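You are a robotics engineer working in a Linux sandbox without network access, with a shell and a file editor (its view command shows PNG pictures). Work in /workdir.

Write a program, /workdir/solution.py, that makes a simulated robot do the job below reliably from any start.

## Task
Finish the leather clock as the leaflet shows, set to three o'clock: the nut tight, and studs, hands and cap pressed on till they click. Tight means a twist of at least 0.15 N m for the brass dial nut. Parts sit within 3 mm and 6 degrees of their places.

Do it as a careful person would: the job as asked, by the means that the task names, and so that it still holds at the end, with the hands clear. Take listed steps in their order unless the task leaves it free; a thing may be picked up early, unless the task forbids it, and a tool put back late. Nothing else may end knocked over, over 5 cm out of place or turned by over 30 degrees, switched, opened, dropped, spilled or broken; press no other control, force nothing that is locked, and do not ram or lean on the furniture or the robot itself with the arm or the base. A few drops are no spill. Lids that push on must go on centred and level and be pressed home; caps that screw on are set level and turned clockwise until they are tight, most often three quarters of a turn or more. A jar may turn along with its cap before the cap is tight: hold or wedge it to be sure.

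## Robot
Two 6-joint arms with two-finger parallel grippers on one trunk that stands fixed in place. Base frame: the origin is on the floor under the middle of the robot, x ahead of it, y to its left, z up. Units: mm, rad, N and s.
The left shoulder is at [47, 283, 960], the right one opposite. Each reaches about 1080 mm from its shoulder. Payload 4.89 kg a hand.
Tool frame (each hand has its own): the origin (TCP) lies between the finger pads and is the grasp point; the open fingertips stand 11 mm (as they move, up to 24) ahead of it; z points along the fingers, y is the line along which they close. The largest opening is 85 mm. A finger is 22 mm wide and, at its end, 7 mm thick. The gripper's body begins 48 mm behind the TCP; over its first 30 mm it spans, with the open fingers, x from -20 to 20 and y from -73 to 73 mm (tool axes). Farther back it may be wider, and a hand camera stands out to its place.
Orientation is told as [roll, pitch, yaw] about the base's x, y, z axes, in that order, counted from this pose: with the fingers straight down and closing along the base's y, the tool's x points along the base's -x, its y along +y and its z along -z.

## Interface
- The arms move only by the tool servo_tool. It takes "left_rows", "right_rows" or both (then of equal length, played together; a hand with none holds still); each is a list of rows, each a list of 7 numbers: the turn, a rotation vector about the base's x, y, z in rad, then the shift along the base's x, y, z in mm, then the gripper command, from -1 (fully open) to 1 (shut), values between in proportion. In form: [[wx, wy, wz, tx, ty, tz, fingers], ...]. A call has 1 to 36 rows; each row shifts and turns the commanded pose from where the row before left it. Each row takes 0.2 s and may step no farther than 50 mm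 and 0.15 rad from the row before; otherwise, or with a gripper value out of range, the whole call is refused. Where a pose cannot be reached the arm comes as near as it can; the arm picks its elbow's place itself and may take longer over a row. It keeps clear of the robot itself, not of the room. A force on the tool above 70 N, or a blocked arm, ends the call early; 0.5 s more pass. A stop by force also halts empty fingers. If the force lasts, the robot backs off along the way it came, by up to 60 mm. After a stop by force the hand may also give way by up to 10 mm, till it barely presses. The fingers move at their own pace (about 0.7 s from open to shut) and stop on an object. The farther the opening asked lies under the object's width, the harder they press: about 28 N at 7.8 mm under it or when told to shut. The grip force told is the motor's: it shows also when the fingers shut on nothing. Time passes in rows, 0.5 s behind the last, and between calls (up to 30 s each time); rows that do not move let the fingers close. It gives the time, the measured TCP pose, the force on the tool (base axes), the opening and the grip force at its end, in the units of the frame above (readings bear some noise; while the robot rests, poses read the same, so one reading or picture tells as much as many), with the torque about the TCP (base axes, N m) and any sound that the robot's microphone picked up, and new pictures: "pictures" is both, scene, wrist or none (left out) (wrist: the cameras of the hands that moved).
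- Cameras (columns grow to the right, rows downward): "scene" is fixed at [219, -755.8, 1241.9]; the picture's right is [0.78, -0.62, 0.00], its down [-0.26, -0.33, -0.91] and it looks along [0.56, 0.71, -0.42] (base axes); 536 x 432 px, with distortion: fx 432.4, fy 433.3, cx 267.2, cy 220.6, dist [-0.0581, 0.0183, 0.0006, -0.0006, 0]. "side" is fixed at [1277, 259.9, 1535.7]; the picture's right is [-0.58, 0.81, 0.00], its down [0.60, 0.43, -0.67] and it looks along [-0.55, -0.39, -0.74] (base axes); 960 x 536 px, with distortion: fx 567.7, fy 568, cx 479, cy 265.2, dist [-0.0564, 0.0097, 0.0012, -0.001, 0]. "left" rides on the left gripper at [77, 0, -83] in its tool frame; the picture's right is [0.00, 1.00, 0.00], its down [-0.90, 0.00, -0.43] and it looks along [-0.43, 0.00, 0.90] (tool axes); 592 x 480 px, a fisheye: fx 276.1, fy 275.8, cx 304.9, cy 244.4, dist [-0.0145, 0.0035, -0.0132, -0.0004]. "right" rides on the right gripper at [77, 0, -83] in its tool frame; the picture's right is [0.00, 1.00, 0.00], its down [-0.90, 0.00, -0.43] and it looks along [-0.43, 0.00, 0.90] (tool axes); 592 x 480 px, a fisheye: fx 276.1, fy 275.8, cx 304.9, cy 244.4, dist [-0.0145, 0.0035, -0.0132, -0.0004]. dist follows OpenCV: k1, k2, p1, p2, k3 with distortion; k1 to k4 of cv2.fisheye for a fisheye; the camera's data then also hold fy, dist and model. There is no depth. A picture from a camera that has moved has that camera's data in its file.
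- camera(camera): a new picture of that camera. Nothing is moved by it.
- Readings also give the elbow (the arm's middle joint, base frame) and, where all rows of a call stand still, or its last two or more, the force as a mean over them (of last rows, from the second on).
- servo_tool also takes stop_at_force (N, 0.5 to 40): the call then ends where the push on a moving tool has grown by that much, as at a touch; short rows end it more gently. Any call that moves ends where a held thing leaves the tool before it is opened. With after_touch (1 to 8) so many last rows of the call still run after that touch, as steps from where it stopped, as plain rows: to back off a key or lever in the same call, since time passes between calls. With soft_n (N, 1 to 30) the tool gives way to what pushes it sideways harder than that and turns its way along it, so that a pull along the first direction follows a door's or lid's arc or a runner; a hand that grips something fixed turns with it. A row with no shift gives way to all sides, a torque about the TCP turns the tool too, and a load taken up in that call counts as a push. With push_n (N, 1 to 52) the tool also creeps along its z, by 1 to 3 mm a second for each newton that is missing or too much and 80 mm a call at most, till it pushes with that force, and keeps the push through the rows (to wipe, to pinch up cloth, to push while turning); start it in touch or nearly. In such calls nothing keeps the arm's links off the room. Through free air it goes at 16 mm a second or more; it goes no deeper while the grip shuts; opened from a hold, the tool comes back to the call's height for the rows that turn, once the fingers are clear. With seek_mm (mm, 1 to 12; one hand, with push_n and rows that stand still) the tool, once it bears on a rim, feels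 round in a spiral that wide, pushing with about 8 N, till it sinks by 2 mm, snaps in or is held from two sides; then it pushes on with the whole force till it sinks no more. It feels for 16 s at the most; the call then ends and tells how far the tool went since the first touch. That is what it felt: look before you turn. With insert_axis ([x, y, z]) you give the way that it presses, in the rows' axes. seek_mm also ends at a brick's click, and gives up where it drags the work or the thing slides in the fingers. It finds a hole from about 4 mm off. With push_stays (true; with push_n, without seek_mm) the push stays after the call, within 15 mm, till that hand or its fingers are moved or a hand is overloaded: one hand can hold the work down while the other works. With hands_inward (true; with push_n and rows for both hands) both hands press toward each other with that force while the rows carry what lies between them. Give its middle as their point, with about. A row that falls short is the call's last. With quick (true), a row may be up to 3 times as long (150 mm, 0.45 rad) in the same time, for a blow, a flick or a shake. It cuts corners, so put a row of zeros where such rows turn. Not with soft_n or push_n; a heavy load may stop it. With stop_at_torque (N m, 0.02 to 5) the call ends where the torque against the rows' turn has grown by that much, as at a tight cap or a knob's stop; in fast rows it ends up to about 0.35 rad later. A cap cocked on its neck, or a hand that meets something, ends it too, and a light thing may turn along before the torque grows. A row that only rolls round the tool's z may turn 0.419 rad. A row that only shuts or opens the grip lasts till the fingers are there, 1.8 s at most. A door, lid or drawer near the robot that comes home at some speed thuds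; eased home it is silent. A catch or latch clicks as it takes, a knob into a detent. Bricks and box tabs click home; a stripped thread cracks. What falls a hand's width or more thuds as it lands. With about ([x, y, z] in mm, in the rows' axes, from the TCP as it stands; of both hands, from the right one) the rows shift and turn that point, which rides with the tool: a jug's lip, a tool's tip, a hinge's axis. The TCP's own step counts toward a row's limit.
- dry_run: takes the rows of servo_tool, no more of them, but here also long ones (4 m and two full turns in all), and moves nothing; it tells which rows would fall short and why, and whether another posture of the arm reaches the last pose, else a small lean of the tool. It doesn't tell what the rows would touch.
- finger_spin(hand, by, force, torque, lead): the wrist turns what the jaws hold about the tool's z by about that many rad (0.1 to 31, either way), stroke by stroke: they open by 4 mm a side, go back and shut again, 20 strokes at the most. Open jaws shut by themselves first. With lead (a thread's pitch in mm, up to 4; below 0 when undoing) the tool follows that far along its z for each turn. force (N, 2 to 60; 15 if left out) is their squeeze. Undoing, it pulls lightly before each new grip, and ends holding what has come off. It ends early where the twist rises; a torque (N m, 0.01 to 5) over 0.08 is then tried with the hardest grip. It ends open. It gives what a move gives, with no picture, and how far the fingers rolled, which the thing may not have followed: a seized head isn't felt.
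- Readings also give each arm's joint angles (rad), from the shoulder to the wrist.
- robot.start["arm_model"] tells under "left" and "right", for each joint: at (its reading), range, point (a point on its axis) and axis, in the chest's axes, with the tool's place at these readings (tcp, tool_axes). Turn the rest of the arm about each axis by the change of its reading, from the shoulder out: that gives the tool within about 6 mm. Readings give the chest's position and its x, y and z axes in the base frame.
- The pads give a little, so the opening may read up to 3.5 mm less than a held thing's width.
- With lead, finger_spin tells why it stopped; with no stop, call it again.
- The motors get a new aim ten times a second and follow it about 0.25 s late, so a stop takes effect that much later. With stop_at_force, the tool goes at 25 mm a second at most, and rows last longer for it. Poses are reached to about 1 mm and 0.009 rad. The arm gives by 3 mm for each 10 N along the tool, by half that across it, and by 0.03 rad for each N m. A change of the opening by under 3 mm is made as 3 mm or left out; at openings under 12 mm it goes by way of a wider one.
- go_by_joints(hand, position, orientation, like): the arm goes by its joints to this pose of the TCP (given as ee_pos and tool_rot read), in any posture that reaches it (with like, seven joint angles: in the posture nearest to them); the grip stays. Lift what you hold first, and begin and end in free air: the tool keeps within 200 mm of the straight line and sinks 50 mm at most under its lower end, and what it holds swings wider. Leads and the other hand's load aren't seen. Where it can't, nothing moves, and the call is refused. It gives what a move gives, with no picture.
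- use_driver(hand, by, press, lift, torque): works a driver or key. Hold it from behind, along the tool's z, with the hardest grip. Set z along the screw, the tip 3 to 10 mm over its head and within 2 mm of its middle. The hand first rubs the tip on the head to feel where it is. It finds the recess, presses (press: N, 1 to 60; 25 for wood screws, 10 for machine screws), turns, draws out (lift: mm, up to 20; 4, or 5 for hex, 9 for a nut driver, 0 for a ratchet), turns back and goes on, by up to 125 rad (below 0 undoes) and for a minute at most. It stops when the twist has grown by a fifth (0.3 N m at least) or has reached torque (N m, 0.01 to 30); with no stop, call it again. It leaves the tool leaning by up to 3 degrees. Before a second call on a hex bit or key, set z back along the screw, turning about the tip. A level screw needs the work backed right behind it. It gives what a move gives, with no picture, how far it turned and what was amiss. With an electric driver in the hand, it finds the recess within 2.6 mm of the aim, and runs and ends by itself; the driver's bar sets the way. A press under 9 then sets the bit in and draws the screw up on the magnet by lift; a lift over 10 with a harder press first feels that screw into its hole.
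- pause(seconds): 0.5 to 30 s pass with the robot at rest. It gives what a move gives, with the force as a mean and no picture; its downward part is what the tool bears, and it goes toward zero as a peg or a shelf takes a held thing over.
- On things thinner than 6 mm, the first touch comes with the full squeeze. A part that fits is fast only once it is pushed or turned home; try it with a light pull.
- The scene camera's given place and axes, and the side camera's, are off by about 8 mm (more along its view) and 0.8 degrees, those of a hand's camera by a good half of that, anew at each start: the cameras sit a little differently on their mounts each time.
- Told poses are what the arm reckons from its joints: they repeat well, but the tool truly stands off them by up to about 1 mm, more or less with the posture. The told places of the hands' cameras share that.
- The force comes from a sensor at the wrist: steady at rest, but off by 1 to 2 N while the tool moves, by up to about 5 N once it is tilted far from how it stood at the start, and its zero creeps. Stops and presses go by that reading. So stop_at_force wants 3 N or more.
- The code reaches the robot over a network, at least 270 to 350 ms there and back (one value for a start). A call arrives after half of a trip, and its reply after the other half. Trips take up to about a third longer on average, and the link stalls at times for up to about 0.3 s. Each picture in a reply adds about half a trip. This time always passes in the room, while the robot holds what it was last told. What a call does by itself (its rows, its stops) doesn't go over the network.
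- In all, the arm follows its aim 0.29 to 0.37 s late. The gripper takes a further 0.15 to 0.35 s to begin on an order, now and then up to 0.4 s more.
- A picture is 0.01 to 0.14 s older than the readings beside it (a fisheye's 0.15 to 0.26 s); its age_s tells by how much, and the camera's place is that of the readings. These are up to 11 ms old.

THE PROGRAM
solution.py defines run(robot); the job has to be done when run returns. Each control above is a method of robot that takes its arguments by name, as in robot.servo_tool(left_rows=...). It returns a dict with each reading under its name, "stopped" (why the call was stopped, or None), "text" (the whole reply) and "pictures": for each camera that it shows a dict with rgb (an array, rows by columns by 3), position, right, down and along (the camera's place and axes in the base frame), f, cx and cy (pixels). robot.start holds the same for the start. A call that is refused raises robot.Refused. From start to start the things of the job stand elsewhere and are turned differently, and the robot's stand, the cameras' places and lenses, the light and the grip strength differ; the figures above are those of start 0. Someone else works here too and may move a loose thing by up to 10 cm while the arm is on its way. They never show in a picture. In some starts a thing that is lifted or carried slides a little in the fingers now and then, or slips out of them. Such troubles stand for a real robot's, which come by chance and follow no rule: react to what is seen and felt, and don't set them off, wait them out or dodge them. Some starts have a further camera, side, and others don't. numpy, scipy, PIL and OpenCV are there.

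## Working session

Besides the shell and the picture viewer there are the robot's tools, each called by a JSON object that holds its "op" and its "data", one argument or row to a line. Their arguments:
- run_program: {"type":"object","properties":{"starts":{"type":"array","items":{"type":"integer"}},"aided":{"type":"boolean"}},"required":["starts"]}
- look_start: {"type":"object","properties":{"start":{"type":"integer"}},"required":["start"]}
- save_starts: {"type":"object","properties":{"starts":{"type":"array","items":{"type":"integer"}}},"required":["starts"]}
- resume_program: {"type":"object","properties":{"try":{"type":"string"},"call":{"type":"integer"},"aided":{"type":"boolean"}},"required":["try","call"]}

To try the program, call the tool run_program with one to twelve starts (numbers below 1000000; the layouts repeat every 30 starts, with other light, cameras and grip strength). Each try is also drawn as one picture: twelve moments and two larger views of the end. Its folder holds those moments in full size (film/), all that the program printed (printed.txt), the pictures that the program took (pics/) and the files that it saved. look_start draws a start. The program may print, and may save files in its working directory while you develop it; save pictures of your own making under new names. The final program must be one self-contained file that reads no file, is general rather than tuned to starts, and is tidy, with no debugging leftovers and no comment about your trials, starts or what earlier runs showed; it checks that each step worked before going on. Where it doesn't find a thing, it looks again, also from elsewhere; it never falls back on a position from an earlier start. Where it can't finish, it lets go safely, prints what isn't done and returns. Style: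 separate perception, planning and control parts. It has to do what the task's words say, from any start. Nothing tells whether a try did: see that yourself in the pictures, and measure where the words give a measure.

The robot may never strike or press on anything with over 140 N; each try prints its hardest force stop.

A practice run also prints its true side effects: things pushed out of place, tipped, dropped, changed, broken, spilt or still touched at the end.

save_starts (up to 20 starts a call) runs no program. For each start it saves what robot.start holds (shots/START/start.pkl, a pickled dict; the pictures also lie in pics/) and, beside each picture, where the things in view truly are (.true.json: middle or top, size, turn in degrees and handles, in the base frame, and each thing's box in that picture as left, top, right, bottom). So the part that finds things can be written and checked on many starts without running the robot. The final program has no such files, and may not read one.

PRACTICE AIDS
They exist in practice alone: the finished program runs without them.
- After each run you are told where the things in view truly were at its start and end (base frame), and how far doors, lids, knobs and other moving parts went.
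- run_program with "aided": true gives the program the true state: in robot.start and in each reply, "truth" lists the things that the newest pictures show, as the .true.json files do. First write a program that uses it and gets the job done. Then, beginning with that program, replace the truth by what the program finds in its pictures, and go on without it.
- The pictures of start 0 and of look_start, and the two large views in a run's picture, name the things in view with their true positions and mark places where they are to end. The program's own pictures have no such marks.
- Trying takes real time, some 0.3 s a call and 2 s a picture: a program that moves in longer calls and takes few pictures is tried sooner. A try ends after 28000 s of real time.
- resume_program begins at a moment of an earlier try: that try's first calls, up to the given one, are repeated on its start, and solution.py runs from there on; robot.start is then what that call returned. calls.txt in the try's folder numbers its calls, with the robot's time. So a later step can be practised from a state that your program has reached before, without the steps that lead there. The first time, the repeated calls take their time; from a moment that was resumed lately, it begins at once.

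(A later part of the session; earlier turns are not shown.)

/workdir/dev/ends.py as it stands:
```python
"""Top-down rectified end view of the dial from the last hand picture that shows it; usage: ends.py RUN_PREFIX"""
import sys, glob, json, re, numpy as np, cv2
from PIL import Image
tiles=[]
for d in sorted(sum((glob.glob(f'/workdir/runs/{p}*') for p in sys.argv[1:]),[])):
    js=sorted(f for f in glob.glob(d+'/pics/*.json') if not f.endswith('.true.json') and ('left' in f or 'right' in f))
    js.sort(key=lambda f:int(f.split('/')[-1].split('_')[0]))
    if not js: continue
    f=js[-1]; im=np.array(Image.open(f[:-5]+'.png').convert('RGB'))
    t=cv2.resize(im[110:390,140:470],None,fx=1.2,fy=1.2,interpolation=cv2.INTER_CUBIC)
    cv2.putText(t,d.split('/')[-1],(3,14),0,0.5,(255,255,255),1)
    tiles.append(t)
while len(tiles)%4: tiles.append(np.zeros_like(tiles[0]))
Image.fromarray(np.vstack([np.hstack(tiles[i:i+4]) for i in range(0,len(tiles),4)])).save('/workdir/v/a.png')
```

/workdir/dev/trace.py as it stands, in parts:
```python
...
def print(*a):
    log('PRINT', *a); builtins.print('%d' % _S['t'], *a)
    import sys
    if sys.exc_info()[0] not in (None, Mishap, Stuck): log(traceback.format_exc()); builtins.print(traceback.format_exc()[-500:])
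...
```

{"op": "run_program", "data": {
  "starts": [140,141,142,143,144,145,146,147],
  "aided": false
}}

```text
start 140: the program ran to its end; ended at 2350 s after 841 calls; force stops 0; side effects: none; picture: runs/035_start140/film.png
truly, at the start (base frame, mm): leather clock dial middle [794.0, 12.0, 778.0], turned -90.0 degrees; leather rosette middle [880.0, 358.0, 748.0], turned -50.0 degrees; turquoise stud middle [675.0, 361.0, 755.0], turned -178.0 degrees; round silver stud middle [770.0, -139.0, 752.0], turned -20.0 degrees; round silver stud middle [819.0, -349.0, 752.0], turned 89.0 degrees; black pyramid stud middle [703.0, -401.0, 744.0], turned -82.0 degrees; round silver stud middle [814.0, 350.0, 752.0], turned 114.0 degrees; round silver stud middle [866.0, -137.0, 752.0], turned -8.0 degrees; black pyramid stud middle [926.0, 212.0, 754.0], turned 174.0 degrees; round silver stud middle [734.0, -297.0, 752.0], turned -1.0 degrees; round silver stud middle [992.0, 99.0, 743.0], turned -154.0 degrees; black pyramid stud middle [920.0, -143.0, 754.0], turned 149.0 degrees; round silver stud middle [712.0, 356.0, 752.0], turned 75.0 degrees; round silver stud middle [636.0, -163.0, 752.0], turned 136.0 degrees; brass dial nut middle [716.0, 187.0, 748.0], turned 57.0 degrees; short hour hand middle [682.0, -301.0, 748.0], turned 93.0 degrees
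truly, at the end (base frame, mm): leather clock dial middle [794.0, 13.0, 778.0], turned -90.0 degrees; leather rosette middle [783.0, 13.0, 777.0], turned -90.0 degrees; turquoise stud middle [869.0, 13.0, 776.0], turned 38.0 degrees; round silver stud middle [857.0, -30.0, 775.0], turned 123.0 degrees; round silver stud middle [708.0, 56.0, 775.0], turned -151.0 degrees; black pyramid stud middle [783.0, 99.0, 776.0], turned 90.0 degrees; round silver stud middle [826.0, 87.0, 775.0], turned -153.0 degrees; round silver stud middle [826.0, -62.0, 775.0], turned 109.0 degrees; black pyramid stud middle [697.0, 13.0, 776.0], turned 180.0 degrees; round silver stud middle [708.0, -30.0, 775.0], turned 108.0 degrees; round silver stud middle [857.0, 56.0, 775.0], turned 77.0 degrees; black pyramid stud middle [783.0, -73.0, 776.0], turned -180.0 degrees; round silver stud middle [740.0, 87.0, 775.0], turned -108.0 degrees; round silver stud middle [740.0, -62.0, 775.0], turned -153.0 degrees; brass dial nut middle [783.0, 13.0, 785.0], turned 14.0 degrees; short hour hand middle [783.0, -10.0, 795.0], turned -90.0 degrees
nut: the nut has slipped out; trying again
The clock is finished and set to three o'clock.

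start 141: the program ran to its end; ended at 2304 s after 809 calls; force stops 0; side effects: none; picture: runs/035_start141/film.png
truly, at the start (base frame, mm): leather clock dial middle [809.0, 52.0, 778.0], turned -92.0 degrees; leather rosette middle [672.0, 275.0, 748.0], turned 4.0 degrees; turquoise stud middle [959.0, 345.0, 755.0], turned -52.0 degrees; round silver stud middle [782.0, 193.0, 752.0], turned -7.0 degrees; round silver stud middle [947.0, -141.0, 752.0], turned 47.0 degrees; black pyramid stud middle [874.0, -270.0, 752.0], turned 82.0 degrees; round silver stud middle [801.0, 324.0, 752.0], turned -16.0 degrees; round silver stud middle [866.0, -318.0, 752.0], turned 116.0 degrees; black pyramid stud middle [642.0, 171.0, 754.0], turned -40.0 degrees; round silver stud middle [901.0, -92.0, 752.0], turned 179.0 degrees; round silver stud middle [826.0, -93.0, 752.0], turned -60.0 degrees; black pyramid stud middle [759.0, -300.0, 754.0], turned -146.0 degrees; round silver stud middle [704.0, 381.0, 752.0], turned 33.0 degrees; round silver stud middle [678.0, -170.0, 752.0], turned 92.0 degrees; brass dial nut middle [747.0, 397.0, 748.0], turned -70.0 degrees; short hour hand middle [681.0, -293.0, 748.0], turned 40.0 degrees
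truly, at the end (base frame, mm): leather clock dial middle [810.0, 53.0, 778.0], turned -92.0 degrees; leather rosette middle [799.0, 53.0, 777.0], turned 29.0 degrees; turquoise stud middle [885.0, 50.0, 776.0], turned -75.0 degrees; round silver stud middle [872.0, 8.0, 775.0], turned 153.0 degrees; round silver stud middle [726.0, 99.0, 775.0], turned 170.0 degrees; black pyramid stud middle [713.0, 57.0, 776.0], turned 88.0 degrees; round silver stud middle [759.0, 129.0, 775.0], turned -114.0 degrees; round silver stud middle [875.0, 93.0, 775.0], turned -117.0 degrees; black pyramid stud middle [795.0, -33.0, 776.0], turned -92.0 degrees; round silver stud middle [839.0, -23.0, 775.0], turned -172.0 degrees; round silver stud middle [753.0, -19.0, 775.0], turned 171.0 degrees; black pyramid stud middle [802.0, 139.0, 776.0], turned -91.0 degrees; round silver stud middle [845.0, 126.0, 775.0], turned 168.0 degrees; round silver stud middle [723.0, 13.0, 775.0], turned 152.0 degrees; brass dial nut middle [799.0, 53.0, 785.0], turned -84.0 degrees; short hour hand middle [798.0, 31.0, 795.0], turned -92.0 degrees
The clock is finished and set to three o'clock.

start 142: the program ran to its end; ended at 2407 s after 839 calls; force stops 0; side effects: none; picture: runs/035_start142/film.png
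truly, at the start (base frame, mm): leather clock dial middle [818.0, -147.0, 778.0], turned -89.0 degrees; leather rosette middle [748.0, 225.0, 747.0], turned 61.0 degrees; turquoise stud middle [972.0, -156.0, 755.0], turned 17.0 degrees; round silver stud middle [640.0, 96.0, 752.0], turned -20.0 degrees; round silver stud middle [859.0, -504.0, 752.0], turned 21.0 degrees; black pyramid stud middle [940.0, -554.0, 744.0], turned 169.0 degrees; round silver stud middle [944.0, 16.0, 752.0], turned 25.0 degrees; round silver stud middle [714.0, -456.0, 752.0], turned -16.0 degrees; black pyramid stud middle [842.0, 197.0, 754.0], turned 63.0 degrees; round silver stud middle [793.0, -416.0, 752.0], turned 49.0 degrees; round silver stud middle [654.0, -95.0, 752.0], turned 11.0 degrees; black pyramid stud middle [809.0, -290.0, 754.0], turned 13.0 degrees; round silver stud middle [744.0, 66.0, 752.0], turned 45.0 degrees; round silver stud middle [967.0, -373.0, 752.0], turned -43.0 degrees; brass dial nut middle [629.0, 36.0, 744.0], turned -97.0 degrees; short hour hand middle [733.0, -364.0, 748.0], turned -172.0 degrees
truly, at the end (base frame, mm): leather clock dial middle [819.0, -148.0, 778.0], turned -89.0 degrees; leather rosette middle [808.0, -148.0, 777.0], turned -149.0 degrees; turquoise stud middle [894.0, -147.0, 776.0], turned -6.0 degrees; round silver stud middle [763.0, -74.0, 775.0], turned -101.0 degrees; round silver stud middle [881.0, -104.0, 775.0], turned 167.0 degrees; black pyramid stud middle [806.0, -62.0, 776.0], turned 91.0 degrees; round silver stud middle [849.0, -73.0, 775.0], turned 148.0 degrees; round silver stud middle [732.0, -106.0, 775.0], turned 147.0 degrees; black pyramid stud middle [722.0, -149.0, 776.0], turned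 1.0 degrees; round silver stud middle [766.0, -223.0, 775.0], turned 134.0 degrees; round silver stud middle [734.0, -192.0, 775.0], turned 93.0 degrees; black pyramid stud middle [809.0, -234.0, 776.0], turned 0.0 degrees; round silver stud middle [883.0, -190.0, 775.0], turned 79.0 degrees; round silver stud middle [852.0, -222.0, 775.0], turned 95.0 degrees; brass dial nut middle [808.0, -148.0, 785.0], turned 112.0 degrees; short hour hand middle [808.0, -171.0, 795.0], turned -89.0 degrees
round stud at 8 o'clock: the round stud has slipped out; trying again
The clock is finished and set to three o'clock.

start 143: the program ran to its end; ended at 2196 s after 805 calls; force stops 0; side effects: none; picture: runs/035_start143/film.png
truly, at the start (base frame, mm): leather clock dial middle [853.0, -22.0, 778.0], turned 5.0 degrees; leather rosette middle [788.0, 246.0, 748.0], turned -3.0 degrees; turquoise stud middle [976.0, 303.0, 755.0], turned 22.0 degrees; round silver stud middle [954.0, 161.0, 752.0], turned -92.0 degrees; round silver stud middle [668.0, -60.0, 752.0], turned -66.0 degrees; black pyramid stud middle [686.0, -316.0, 754.0], turned 132.0 degrees; round silver stud middle [683.0, 274.0, 752.0], turned -114.0 degrees; round silver stud middle [767.0, -242.0, 752.0], turned 98.0 degrees; black pyramid stud middle [739.0, 313.0, 754.0], turned -46.0 degrees; round silver stud middle [942.0, -305.0, 752.0], turned 35.0 degrees; round silver stud middle [698.0, 174.0, 752.0], turned -98.0 degrees; black pyramid stud middle [789.0, -285.0, 753.0], turned 179.0 degrees; round silver stud middle [921.0, 293.0, 752.0], turned -109.0 degrees; round silver stud middle [862.0, -393.0, 752.0], turned -120.0 degrees; brass dial nut middle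 [670.0, 225.0, 748.0], turned 14.0 degrees; short hour hand middle [659.0, -218.0, 748.0], turned 88.0 degrees
truly, at the end (base frame, mm): leather clock dial middle [853.0, -22.0, 778.0], turned 5.0 degrees; leather rosette middle [853.0, -32.0, 777.0], turned 95.0 degrees; turquoise stud middle [846.0, 53.0, 776.0], turned -12.0 degrees; round silver stud middle [924.0, 17.0, 775.0], turned 146.0 degrees; round silver stud middle [890.0, 45.0, 775.0], turned 159.0 degrees; black pyramid stud middle [768.0, -40.0, 776.0], turned 97.0 degrees; round silver stud middle [776.0, 4.0, 775.0], turned 178.0 degrees; round silver stud middle [818.0, -111.0, 775.0], turned 133.0 degrees; black pyramid stud middle [940.0, -25.0, 776.0], turned -175.0 degrees; round silver stud middle [903.0, -103.0, 775.0], turned -146.0 degrees; round silver stud middle [932.0, -69.0, 775.0], turned -150.0 degrees; black pyramid stud middle [862.0, -118.0, 776.0], turned -174.0 degrees; round silver stud middle [805.0, 38.0, 775.0], turned 158.0 degrees; round silver stud middle [784.0, -82.0, 775.0], turned 115.0 degrees; brass dial nut middle [854.0, -33.0, 785.0], turned -18.0 degrees; short hour hand middle [876.0, -31.0, 795.0], turned 5.0 degrees
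The clock is finished and set to three o'clock.

start 144: the program ran to its end; ended at 2368 s after 828 calls; force stops 0; side effects: none; picture: runs/035_start144/film.png
truly, at the start (base frame, mm): leather clock dial middle [830.0, -53.0, 778.0], turned -91.0 degrees; leather rosette middle [679.0, 167.0, 748.0], turned -60.0 degrees; turquoise stud middle [913.0, 93.0, 755.0], turned 64.0 degrees; round silver stud middle [983.0, 214.0, 752.0], turned -16.0 degrees; round silver stud middle [667.0, -69.0, 752.0], turned 140.0 degrees; black pyramid stud middle [951.0, -365.0, 754.0], turned 156.0 degrees; round silver stud middle [986.0, 248.0, 752.0], turned 171.0 degrees; round silver stud middle [842.0, -202.0, 752.0], turned -21.0 degrees; black pyramid stud middle [679.0, 52.0, 754.0], turned -58.0 degrees; round silver stud middle [657.0, -260.0, 752.0], turned -154.0 degrees; round silver stud middle [815.0, 313.0, 752.0], turned -84.0 degrees; black pyramid stud middle [893.0, -187.0, 753.0], turned 10.0 degrees; round silver stud middle [768.0, 212.0, 752.0], turned -38.0 degrees; round silver stud middle [926.0, -409.0, 752.0], turned -19.0 degrees; brass dial nut middle [816.0, 201.0, 748.0], turned -98.0 degrees; short hour hand middle [841.0, -399.0, 748.0], turned 14.0 degrees
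truly, at the end (base frame, mm): leather clock dial middle [831.0, -52.0, 778.0], turned -91.0 degrees; leather rosette middle [819.0, -52.0, 777.0], turned -61.0 degrees; turquoise stud middle [906.0, -54.0, 776.0], turned 91.0 degrees; round silver stud middle [779.0, 23.0, 775.0], turned 152.0 degrees; round silver stud middle [894.0, -97.0, 775.0], turned 140.0 degrees; black pyramid stud middle [822.0, 34.0, 776.0], turned 179.0 degrees; round silver stud middle [865.0, 21.0, 775.0], turned 168.0 degrees; round silver stud middle [861.0, -128.0, 775.0], turned 125.0 degrees; black pyramid stud middle [734.0, -50.0, 776.0], turned -91.0 degrees; round silver stud middle [896.0, -11.0, 775.0], turned 110.0 degrees; round silver stud middle [775.0, -126.0, 775.0], turned 175.0 degrees; black pyramid stud middle [818.0, -138.0, 776.0], turned -92.0 degrees; round silver stud middle [747.0, -7.0, 775.0], turned -172.0 degrees; round silver stud middle [745.0, -93.0, 775.0], turned 147.0 degrees; brass dial nut middle [820.0, -52.0, 785.0], turned -143.0 degrees; short hour hand middle [819.0, -75.0, 795.0], turned -92.0 degrees
round stud at 4 o'clock: the fingers did not close on it as they should; trying again
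round stud at 8 o'clock: the round stud has slipped out; trying again
The clock is finished and set to three o'clock.

start 145: the program ran to its end; ended at 2225 s after 821 calls; force stops 0; side effects: none; picture: runs/035_start145/film.png
truly, at the start (base frame, mm): leather clock dial middle [808.0, -7.0, 778.0], turned -91.0 degrees; leather rosette middle [640.0, 247.0, 748.0], turned 74.0 degrees; turquoise stud middle [730.0, 155.0, 755.0], turned 88.0 degrees; round silver stud middle [657.0, -12.0, 752.0], turned 13.0 degrees; round silver stud middle [774.0, -243.0, 752.0], turned 35.0 degrees; black pyramid stud middle [945.0, -292.0, 754.0], turned 53.0 degrees; round silver stud middle [798.0, 244.0, 752.0], turned -12.0 degrees; round silver stud middle [750.0, -208.0, 752.0], turned -74.0 degrees; black pyramid stud middle [662.0, 318.0, 754.0], turned -17.0 degrees; round silver stud middle [621.0, -34.0, 743.0], turned -82.0 degrees; round silver stud middle [657.0, 65.0, 752.0], turned -21.0 degrees; black pyramid stud middle [588.0, -230.0, 744.0], turned -2.0 degrees; round silver stud middle [806.0, 198.0, 752.0], turned -86.0 degrees; round silver stud middle [654.0, -101.0, 752.0], turned -37.0 degrees; brass dial nut middle [640.0, 174.0, 748.0], turned -76.0 degrees; short hour hand middle [900.0, -355.0, 748.0], turned -159.0 degrees
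truly, at the end (base frame, mm): leather clock dial middle [808.0, -7.0, 778.0], turned -92.0 degrees; leather rosette middle [796.0, -7.0, 777.0], turned 118.0 degrees; turquoise stud middle [883.0, -9.0, 776.0], turned 98.0 degrees; round silver stud middle [723.0, 38.0, 775.0], turned 115.0 degrees; round silver stud middle [752.0, -80.0, 775.0], turned 107.0 degrees; black pyramid stud middle [794.0, -93.0, 776.0], turned 89.0 degrees; round silver stud middle [842.0, 67.0, 775.0], turned 166.0 degrees; round silver stud middle [838.0, -82.0, 775.0], turned 150.0 degrees; black pyramid stud middle [799.0, 79.0, 776.0], turned -2.0 degrees; round silver stud middle [872.0, 34.0, 775.0], turned 151.0 degrees; round silver stud middle [756.0, 69.0, 775.0], turned 145.0 degrees; black pyramid stud middle [711.0, -4.0, 776.0], turned -91.0 degrees; round silver stud middle [870.0, -52.0, 775.0], turned 140.0 degrees; round silver stud middle [721.0, -48.0, 775.0], turned 162.0 degrees; brass dial nut middle [797.0, -7.0, 785.0], turned -89.0 degrees; short hour hand middle [796.0, -29.0, 795.0], turned -91.0 degrees
The clock is finished and set to three o'clock.

start 146: the program ran to its end; ended at 2963 s after 1041 calls; force stops 0; side effects: none; picture: runs/035_start146/film.png
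truly, at the start (base frame, mm): leather clock dial middle [798.0, 21.0, 778.0], turned -91.0 degrees; leather rosette middle [701.0, 366.0, 748.0], turned 101.0 degrees; turquoise stud middle [765.0, 322.0, 755.0], turned -174.0 degrees; round silver stud middle [784.0, 243.0, 752.0], turned -1.0 degrees; round silver stud middle [717.0, -140.0, 752.0], turned -21.0 degrees; black pyramid stud middle [789.0, -151.0, 752.0], turned 108.0 degrees; round silver stud middle [790.0, 166.0, 752.0], turned 43.0 degrees; round silver stud middle [978.0, -63.0, 743.0], turned 21.0 degrees; black pyramid stud middle [643.0, 42.0, 754.0], turned 158.0 degrees; round silver stud middle [871.0, -302.0, 752.0], turned -119.0 degrees; round silver stud middle [698.0, 178.0, 752.0], turned -39.0 degrees; black pyramid stud middle [592.0, -83.0, 744.0], turned -154.0 degrees; round silver stud middle [712.0, 216.0, 752.0], turned 62.0 degrees; round silver stud middle [948.0, 30.0, 752.0], turned -44.0 degrees; brass dial nut middle [645.0, 184.0, 748.0], turned 149.0 degrees; short hour hand middle [929.0, -275.0, 749.0], turned -28.0 degrees
truly, at the end (base frame, mm): leather clock dial middle [799.0, 21.0, 778.0], turned -91.0 degrees; leather rosette middle [787.0, 21.0, 777.0], turned 118.0 degrees; turquoise stud middle [874.0, 19.0, 776.0], turned 28.0 degrees; round silver stud middle [747.0, 97.0, 775.0], turned -139.0 degrees; round silver stud middle [743.0, -52.0, 775.0], turned 86.0 degrees; black pyramid stud middle [786.0, -65.0, 776.0], turned 179.0 degrees; round silver stud middle [861.0, -24.0, 775.0], turned 178.0 degrees; round silver stud middle [863.0, 62.0, 775.0], turned 83.0 degrees; black pyramid stud middle [702.0, 23.0, 776.0], turned 89.0 degrees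; round silver stud middle [833.0, 95.0, 775.0], turned -88.0 degrees; round silver stud middle [712.0, -20.0, 775.0], turned -164.0 degrees; black pyramid stud middle [790.0, 107.0, 776.0], turned 178.0 degrees; round silver stud middle [714.0, 66.0, 775.0], turned -110.0 degrees; round silver stud middle [829.0, -54.0, 775.0], turned 29.0 degrees; brass dial nut middle [788.0, 21.0, 785.0], turned 123.0 degrees; short hour hand middle [787.0, -1.0, 795.0], turned -91.0 degrees
turquoise stud at 12 o'clock: the turquoise stud has slipped out; trying again
round stud at 4 o'clock: the round stud has slipped out; trying again
round stud at 10 o'clock: the fingers did not close on it as they should; trying again
round stud at 11 o'clock: the round stud has slipped out; trying again
The clock is finished and set to three o'clock.

start 147: the program ran to its end; ended at 2412 s after 831 calls; force stops 0; side effects: none; picture: runs/035_start147/film.png
truly, at the start (base frame, mm): leather clock dial middle [801.0, -43.0, 778.0], turned -90.0 degrees; leather rosette middle [628.0, 14.0, 748.0], turned -88.0 degrees; turquoise stud middle [990.0, 76.0, 746.0], turned -152.0 degrees; round silver stud middle [753.0, 202.0, 752.0], turned -27.0 degrees; round silver stud middle [924.0, -187.0, 752.0], turned -77.0 degrees; black pyramid stud middle [707.0, -270.0, 754.0], turned 34.0 degrees; round silver stud middle [789.0, 141.0, 754.0], turned 135.0 degrees; round silver stud middle [776.0, -320.0, 752.0], turned 50.0 degrees; black pyramid stud middle [941.0, 118.0, 754.0], turned 149.0 degrees; round silver stud middle [719.0, -371.0, 752.0], turned -53.0 degrees; round silver stud middle [712.0, 226.0, 752.0], turned 76.0 degrees; black pyramid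 stud middle [627.0, -255.0, 754.0], turned -97.0 degrees; round silver stud middle [682.0, 318.0, 752.0], turned -54.0 degrees; round silver stud middle [683.0, -382.0, 752.0], turned 85.0 degrees; brass dial nut middle [621.0, 167.0, 746.0], turned 61.0 degrees; short hour hand middle [928.0, -379.0, 748.0], turned -24.0 degrees
truly, at the end (base frame, mm): leather clock dial middle [800.0, -43.0, 778.0], turned -90.0 degrees; leather rosette middle [790.0, -44.0, 777.0], turned -120.0 degrees; turquoise stud middle [875.0, -44.0, 776.0], turned -151.0 degrees; round silver stud middle [715.0, 0.0, 775.0], turned -125.0 degrees; round silver stud middle [832.0, -118.0, 775.0], turned 140.0 degrees; black pyramid stud middle [703.0, -43.0, 776.0], turned 92.0 degrees; round silver stud middle [864.0, -87.0, 775.0], turned 65.0 degrees; round silver stud middle [746.0, -118.0, 775.0], turned -80.0 degrees; black pyramid stud middle [789.0, -129.0, 776.0], turned -180.0 degrees; round silver stud middle [715.0, -86.0, 775.0], turned 129.0 degrees; round silver stud middle [747.0, 31.0, 775.0], turned -145.0 degrees; black pyramid stud middle [790.0, 43.0, 776.0], turned -88.0 degrees; round silver stud middle [833.0, 31.0, 775.0], turned 171.0 degrees; round silver stud middle [864.0, -1.0, 775.0], turned 53.0 degrees; brass dial nut middle [789.0, -43.0, 785.0], turned -20.0 degrees; short hour hand middle [789.0, -66.0, 795.0], turned -90.0 degrees
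The clock is finished and set to three o'clock.
```

```bash
cd /workdir; ls runs/035_start140; head -5 runs/035_start140/calls.txt | cut -c1-250; grep -n "finger_spin" runs/035*/calls.txt | cut -c1-330; for d in runs/035*; do echo $d $(grep -c -i "snap\|click" $d/calls.txt); done; python dev/ends.py 035
```

```text
calls.txt
film
film.png
pics
printed.txt
solution.py
1 3.0 s servo_tool
2 6.1 s servo_tool
3 6.5 s camera
4 10.0 s servo_tool
5 10.3 s camera
runs/035_start140/calls.txt:704:704 1890.1 s finger_spin
runs/035_start140/calls.txt:705:705 1945.5 s finger_spin
runs/035_start140/calls.txt:706:706 1989.5 s finger_spin
runs/035_start140/calls.txt:707:707 2015.9 s finger_spin
runs/035_start141/calls.txt:648:648 1788.9 s finger_spin
runs/035_start141/calls.txt:649:649 1842.8 s finger_spin
runs/035_start141/calls.txt:650:650 1898.6 s finger_spin
runs/035_start141/calls.txt:651:651 1923.9 s finger_spin
runs/035_start142/calls.txt:723:723 2013.4 s finger_spin
runs/035_start142/calls.txt:724:724 2067.9 s finger_spin
runs/035_start142/calls.txt:725:725 2122.4 s finger_spin
runs/035_start142/calls.txt:726:726 2149.5 s finger_spin
runs/035_start143/calls.txt:693:693 1801.5 s finger_spin
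runs/035_start143/calls.txt:694:694 1853.6 s finger_spin
runs/035_start143/calls.txt:695:695 1905.8 s finger_spin
runs/035_start143/calls.txt:696:696 1931.3 s finger_spin
runs/035_start144/calls.txt:712:712 1965.3 s finger_spin
runs/035_start144/calls.txt:713:713 2011.2 s finger_spin
runs/035_start144/calls.txt:714:714 2064.5 s finger_spin
runs/035_start144/calls.txt:715:715 2091.2 s finger_spin
runs/035_start145/calls.txt:705:705 1834.8 s finger_spin
runs/035_start145/calls.txt:706:706 1888.1 s finger_spin
runs/035_start145/calls.txt:707:707 1942.7 s finger_spin
runs/035_start145/calls.txt:708:708 1958.3 s finger_spin
runs/035_start146/calls.txt:903:903 2518.8 s finger_spin
runs/035_start146/calls.txt:904:904 2573.0 s finger_spin
runs/035_start146/calls.txt:905:905 2616.9 s finger_spin
runs/035_start146/calls.txt:906:906 2642.1 s finger_spin
runs/035_start147/calls.txt:695:695 1949.9 s finger_spin
runs/035_start147/calls.txt:696:696 2007.0 s finger_spin
runs/035_start147/calls.txt:697:697 2061.8 s finger_spin
runs/035_start147/calls.txt:698:698 2079.3 s finger_spin
runs/035_start140 0
runs/035_start141 0
runs/035_start142 0
runs/035_start143 0
runs/035_start144 0
runs/035_start145 0
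runs/035_start146 0
runs/035_start147 0
```

View /workdir/v/a.png

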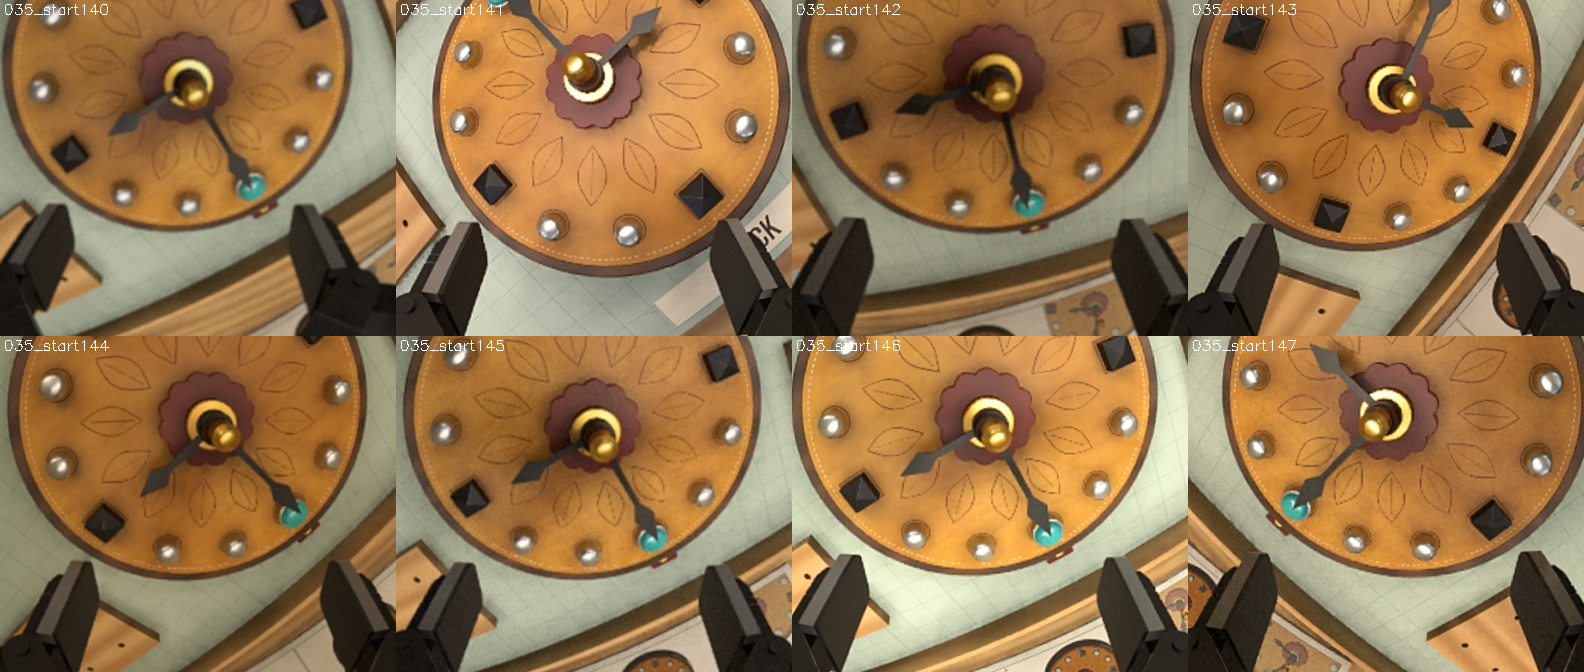

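```bash
cd /workdir; cat > /tmp/seq.py <<'E'
import sys,glob,json,re
for d in sorted(sum((glob.glob(f'/workdir/runs/{p}*') for p in sys.argv[1:]),[])):
    L=[l.split() for l in open(d+'/calls.txt')]
    s=''.join({'servo_tool':'s','camera':'C','finger_spin':'F'}.get(l[3],'?') for l in L)
    print(d.split('/')[-1], s[s.rindex('F'):])
E
python /tmp/seq.py 034 035; tail -40 runs/034_start121/log.txt | cut -c1-150; cat runs/035_start141/printed.txt | cut -c1-300
```

```text
034_start116 FssCssCsssssCsCsCssCsssssCsCsCsCsssssCsCssCssssssCsCssCsssssCsCsCssCsssssCsssssCsCssCssssssCsCssCsssssCsCsCssCsssssCssssssssCssssCsCsCsCs
034_start121 FssCssCssssCsCsCssCsssssCssssssssssssCsCssCsssssCsCsCssCssssssCsssssssssssssssssCsCssCssssCsCsCssCssssCsssssssssssssCssssCsCsCsCs
034_start122 FssCssCssssCsCsCssCssssssCsssssssssssssssssCsCssCssssCsCsCssCssssssCssssssCsCssCsssssCsCsCssCssssssCssssssssssCssssCsCsCsCs
034_start127 FssCssCsssssCsCsCssCsssssCsssssssCsCssCssssssCsCssCssssCsCsCssCsssssssssCsCsCssCsssssCsssssssCsCssCssssssCsCssCssssCsCsCssCsssssCsssssssssssCssssCsCsCsCs
034_start128 FssCssCssssssCsCsCssCssssssCsssssssCsCssCssssCsCsCssCsssssCssssssCsCssCssssssCsCsCssCsssssCssssssssCsssssCsCsCsCs
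034_start130 FssCssCsssssCsCsCssCssssssCsssssssCsCssCsssssCsCsCssCssssssCssssssssssssCsCssCsssssCsCsCssCsssssCssssssssCsssssCsCsCsCs
034_start132 FssCssCssssCsCsCssCsssssCssssssssssssssssssssssssssssssssssssssssCsCssCsssssCsCsCssCssssssCsssssssssssssssssssssssssssssssCsCssCssssssCsCssCsssssCsCsCssCssssCssssssssCssssCsCsCsCs
034_start138 FssCssCsssssCsCsCssCssssssCsssssCsCssCsssssCsCsCssCssssssssssCsCsCssCssssssCsssssssCsCssCssssCsCsCssCssssCssssssCsssssCsCsCsCs
035_start140 FssCssCsssssCsCsCssCssssssCsssssCsCssCsssssCsCsCsCsCsCsCsCsCsCssCssssCsssssssCsCssCssssssCsCssCsssssCsCsCssCsssssCssssssssCssssCsCsCsCs
035_start141 FssCssCsssssCsCsCssCssssssCssssssssssssssssssssCsCssCsssssCsCsCssCsssssssssssCsCsCssCssssCsssssssCsCssCssssssCsCssCssssCsCsCssCsssssCsssssssssssssCssssCsCsCsCs
035_start142 FssCssCssssCsCsCssCssssCsssssssCsCssCssssCsCsCssCsssssCssssssssssssCsCssCssssssCsCsCssCssssCssssssssCsssssCsCsCsCs
035_start143 FssCssCsssssCsCsCssCssssssCsssssssCsCssCssssCsCsCssCsssssCsssssssCsCssCssssCsCsCssCsssssCssssssssCssssCsCsCsCs
035_start144 FssCssCssssssCsCsCssCssssssCsssssssCsCssCssssCsCsCssCssssCsssssssCsCssCsssssCsCsCssCsssssCssssssssssCsssssCsCsCsCs
035_start145 FssCssCsssssCsCsCssCsssssCsssssssCsCssCssssCsCsCssCsssssCssssssssssCsCssCsssssCsCsCssCssssssCssssssssCssssCsCsCsCs
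035_start146 FssCssCssssCsCsCssCsssssCssssssCsCssCssssssCsCssCsssssCsCsCssCssssssCsssssssCsCssCssssssCsCssCsssssCsCsCssCssssssCssssssssCsssssCsCsCsCs
035_start147 FssCssCsssssCsCsCssCsssssCsssssssCsCssCsssssCsCsCssCssssssssssCsCsCssCsssssCssssssCsCssCsssssCsCsCssCssssCsssssssssssssssCssssCsCsCsCs
 1880 c651   fit hour hand [ 654.5 -120.6  747.9] tilt 0 b-146 fill 0.93 merit 501 moved 1.5 truth d[-1.7  1.8  0.3] tilt 0 v170
 1880 c651   move right cost 0.57 risk 0.57 el 89 lean 0 w 17.00 25.00 seat 
 1889 c654   last look [-0.   0.1  0. ] offset [ 0.1 -1.  -0.2] v171
 1897 c658   held [ 0.1  0.  26.5] vs plan [0.1 0.  0. ] w 17.20
 1917 c664     follow 4 err [0.9 0.  6.8] tool [-0.1 -0.9 -6.8] dF [0.  0.3 0.5] STOP
 1917 c664     miss [0.9 0.  8.3]
 1924 c669   in at [-0.1  0.   1.9] tool [-0.   0.1  0. ] gap 1.50 pecks 1 w 17.20 v172
 1934 c675   turn error 0.50 v174
 1948 c681    heard snap
 1948 c681     follow 22 err [ 0.4  0.4 21.6] tool [ -0.6   0.1 -21.6] dF [-0.6  0.2  1.1] STOP
 1950 c682   pushed 22 height 0.24
 1950 c682 SEAT minute hand real 1595 MB 419 374
 1962 c688   fit minute hand [ 702.5 -396.8  747.7] tilt 0 b-33 fill 1.17 merit 671 moved 0.2  v178
 1962 c688   move right cost 1.01 risk 1.01 el 89 lean 0 w 15.00 23.00 seat 
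 1972 c691   last look [0.  0.1 0. ] offset [-0.3 -1.3 -0.2] v179
 1981 c695   held [ 0.1  0.  26.7] vs plan [0.1 0.  0.3] w 14.40
 2005 c702     follow 4 err [0.5 0.3 6.2] tool [-0.5  0.4 -6.2] dF [-0.1 -0.1  1.5] STOP
 2005 c702     miss [0.5 0.3 7.7]
 2013 c707     follow 4 err [0.5 0.5 6.1] tool [-0.5  0.5 -6.1] dF [0.4 0.7 1. ] STOP
 2013 c707     miss [0.2 0.2 7.6]
 2020 c712   in at [-0.6  0.   1.7] tool [0.6 0.  0. ] gap 1.50 pecks 2 w 14.40 v180
 2031 c718   turn error 0.50 v182
 2044 c723    heard snap
 2044 c723     follow 22 err [ 0.6  0.4 21.6] tool [ -0.6   0.3 -21.6] dF [0.1 0.3 3.5] STOP
 2046 c724   pushed 22 height 0.26
 2046 c724 SEAT cap real 1677 MB 420 374
 2057 c730   fit cap [ 614.7 -234.6  741.2] tilt 0 b11 fill 0.95 merit 190 moved 0.9  v186
 2057 c730   move right cost 1.20 risk 0.61 el 89 lean 0 w 13.00 21.00 seat 
 2066 c733   last look [-0.  -0.1  0. ] offset [-0.2 -1.3 -0. ] v187
 2073 c736   held [ 0.   0.  26.2] vs plan [ 0.   0.  -0.3] w 12.80
 2094 c742     follow 4 err [0.5 0.2 4.7] tool [-0.5  0.3 -4.7] dF [0.2 0.2 1. ] STOP
 2094 c742     miss [0.5 0.2 5.7]
 2102 c747   in at [-0.6 -0.4  1.8] tool [ 0.4 -0.6  0. ] gap 1.00 pecks 1 w 12.80 v188
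 2103 c748    heard snap
 2116 c754     follow 22 err [-0.2  0.5 23. ] tool [  0.    0.6 -23. ] dF [-0.3  0.1  2.8] STOP
 2118 c755   pushed 22 height 1.70
 2125 c759   turn error 0.00 v191
 2132 c763   turn error 0.50 v193
 2132 c763 PRINT The clock is finished and set to three o'clock.
 2137 c764 END real 1761
The clock is finished and set to three o'clock.
```

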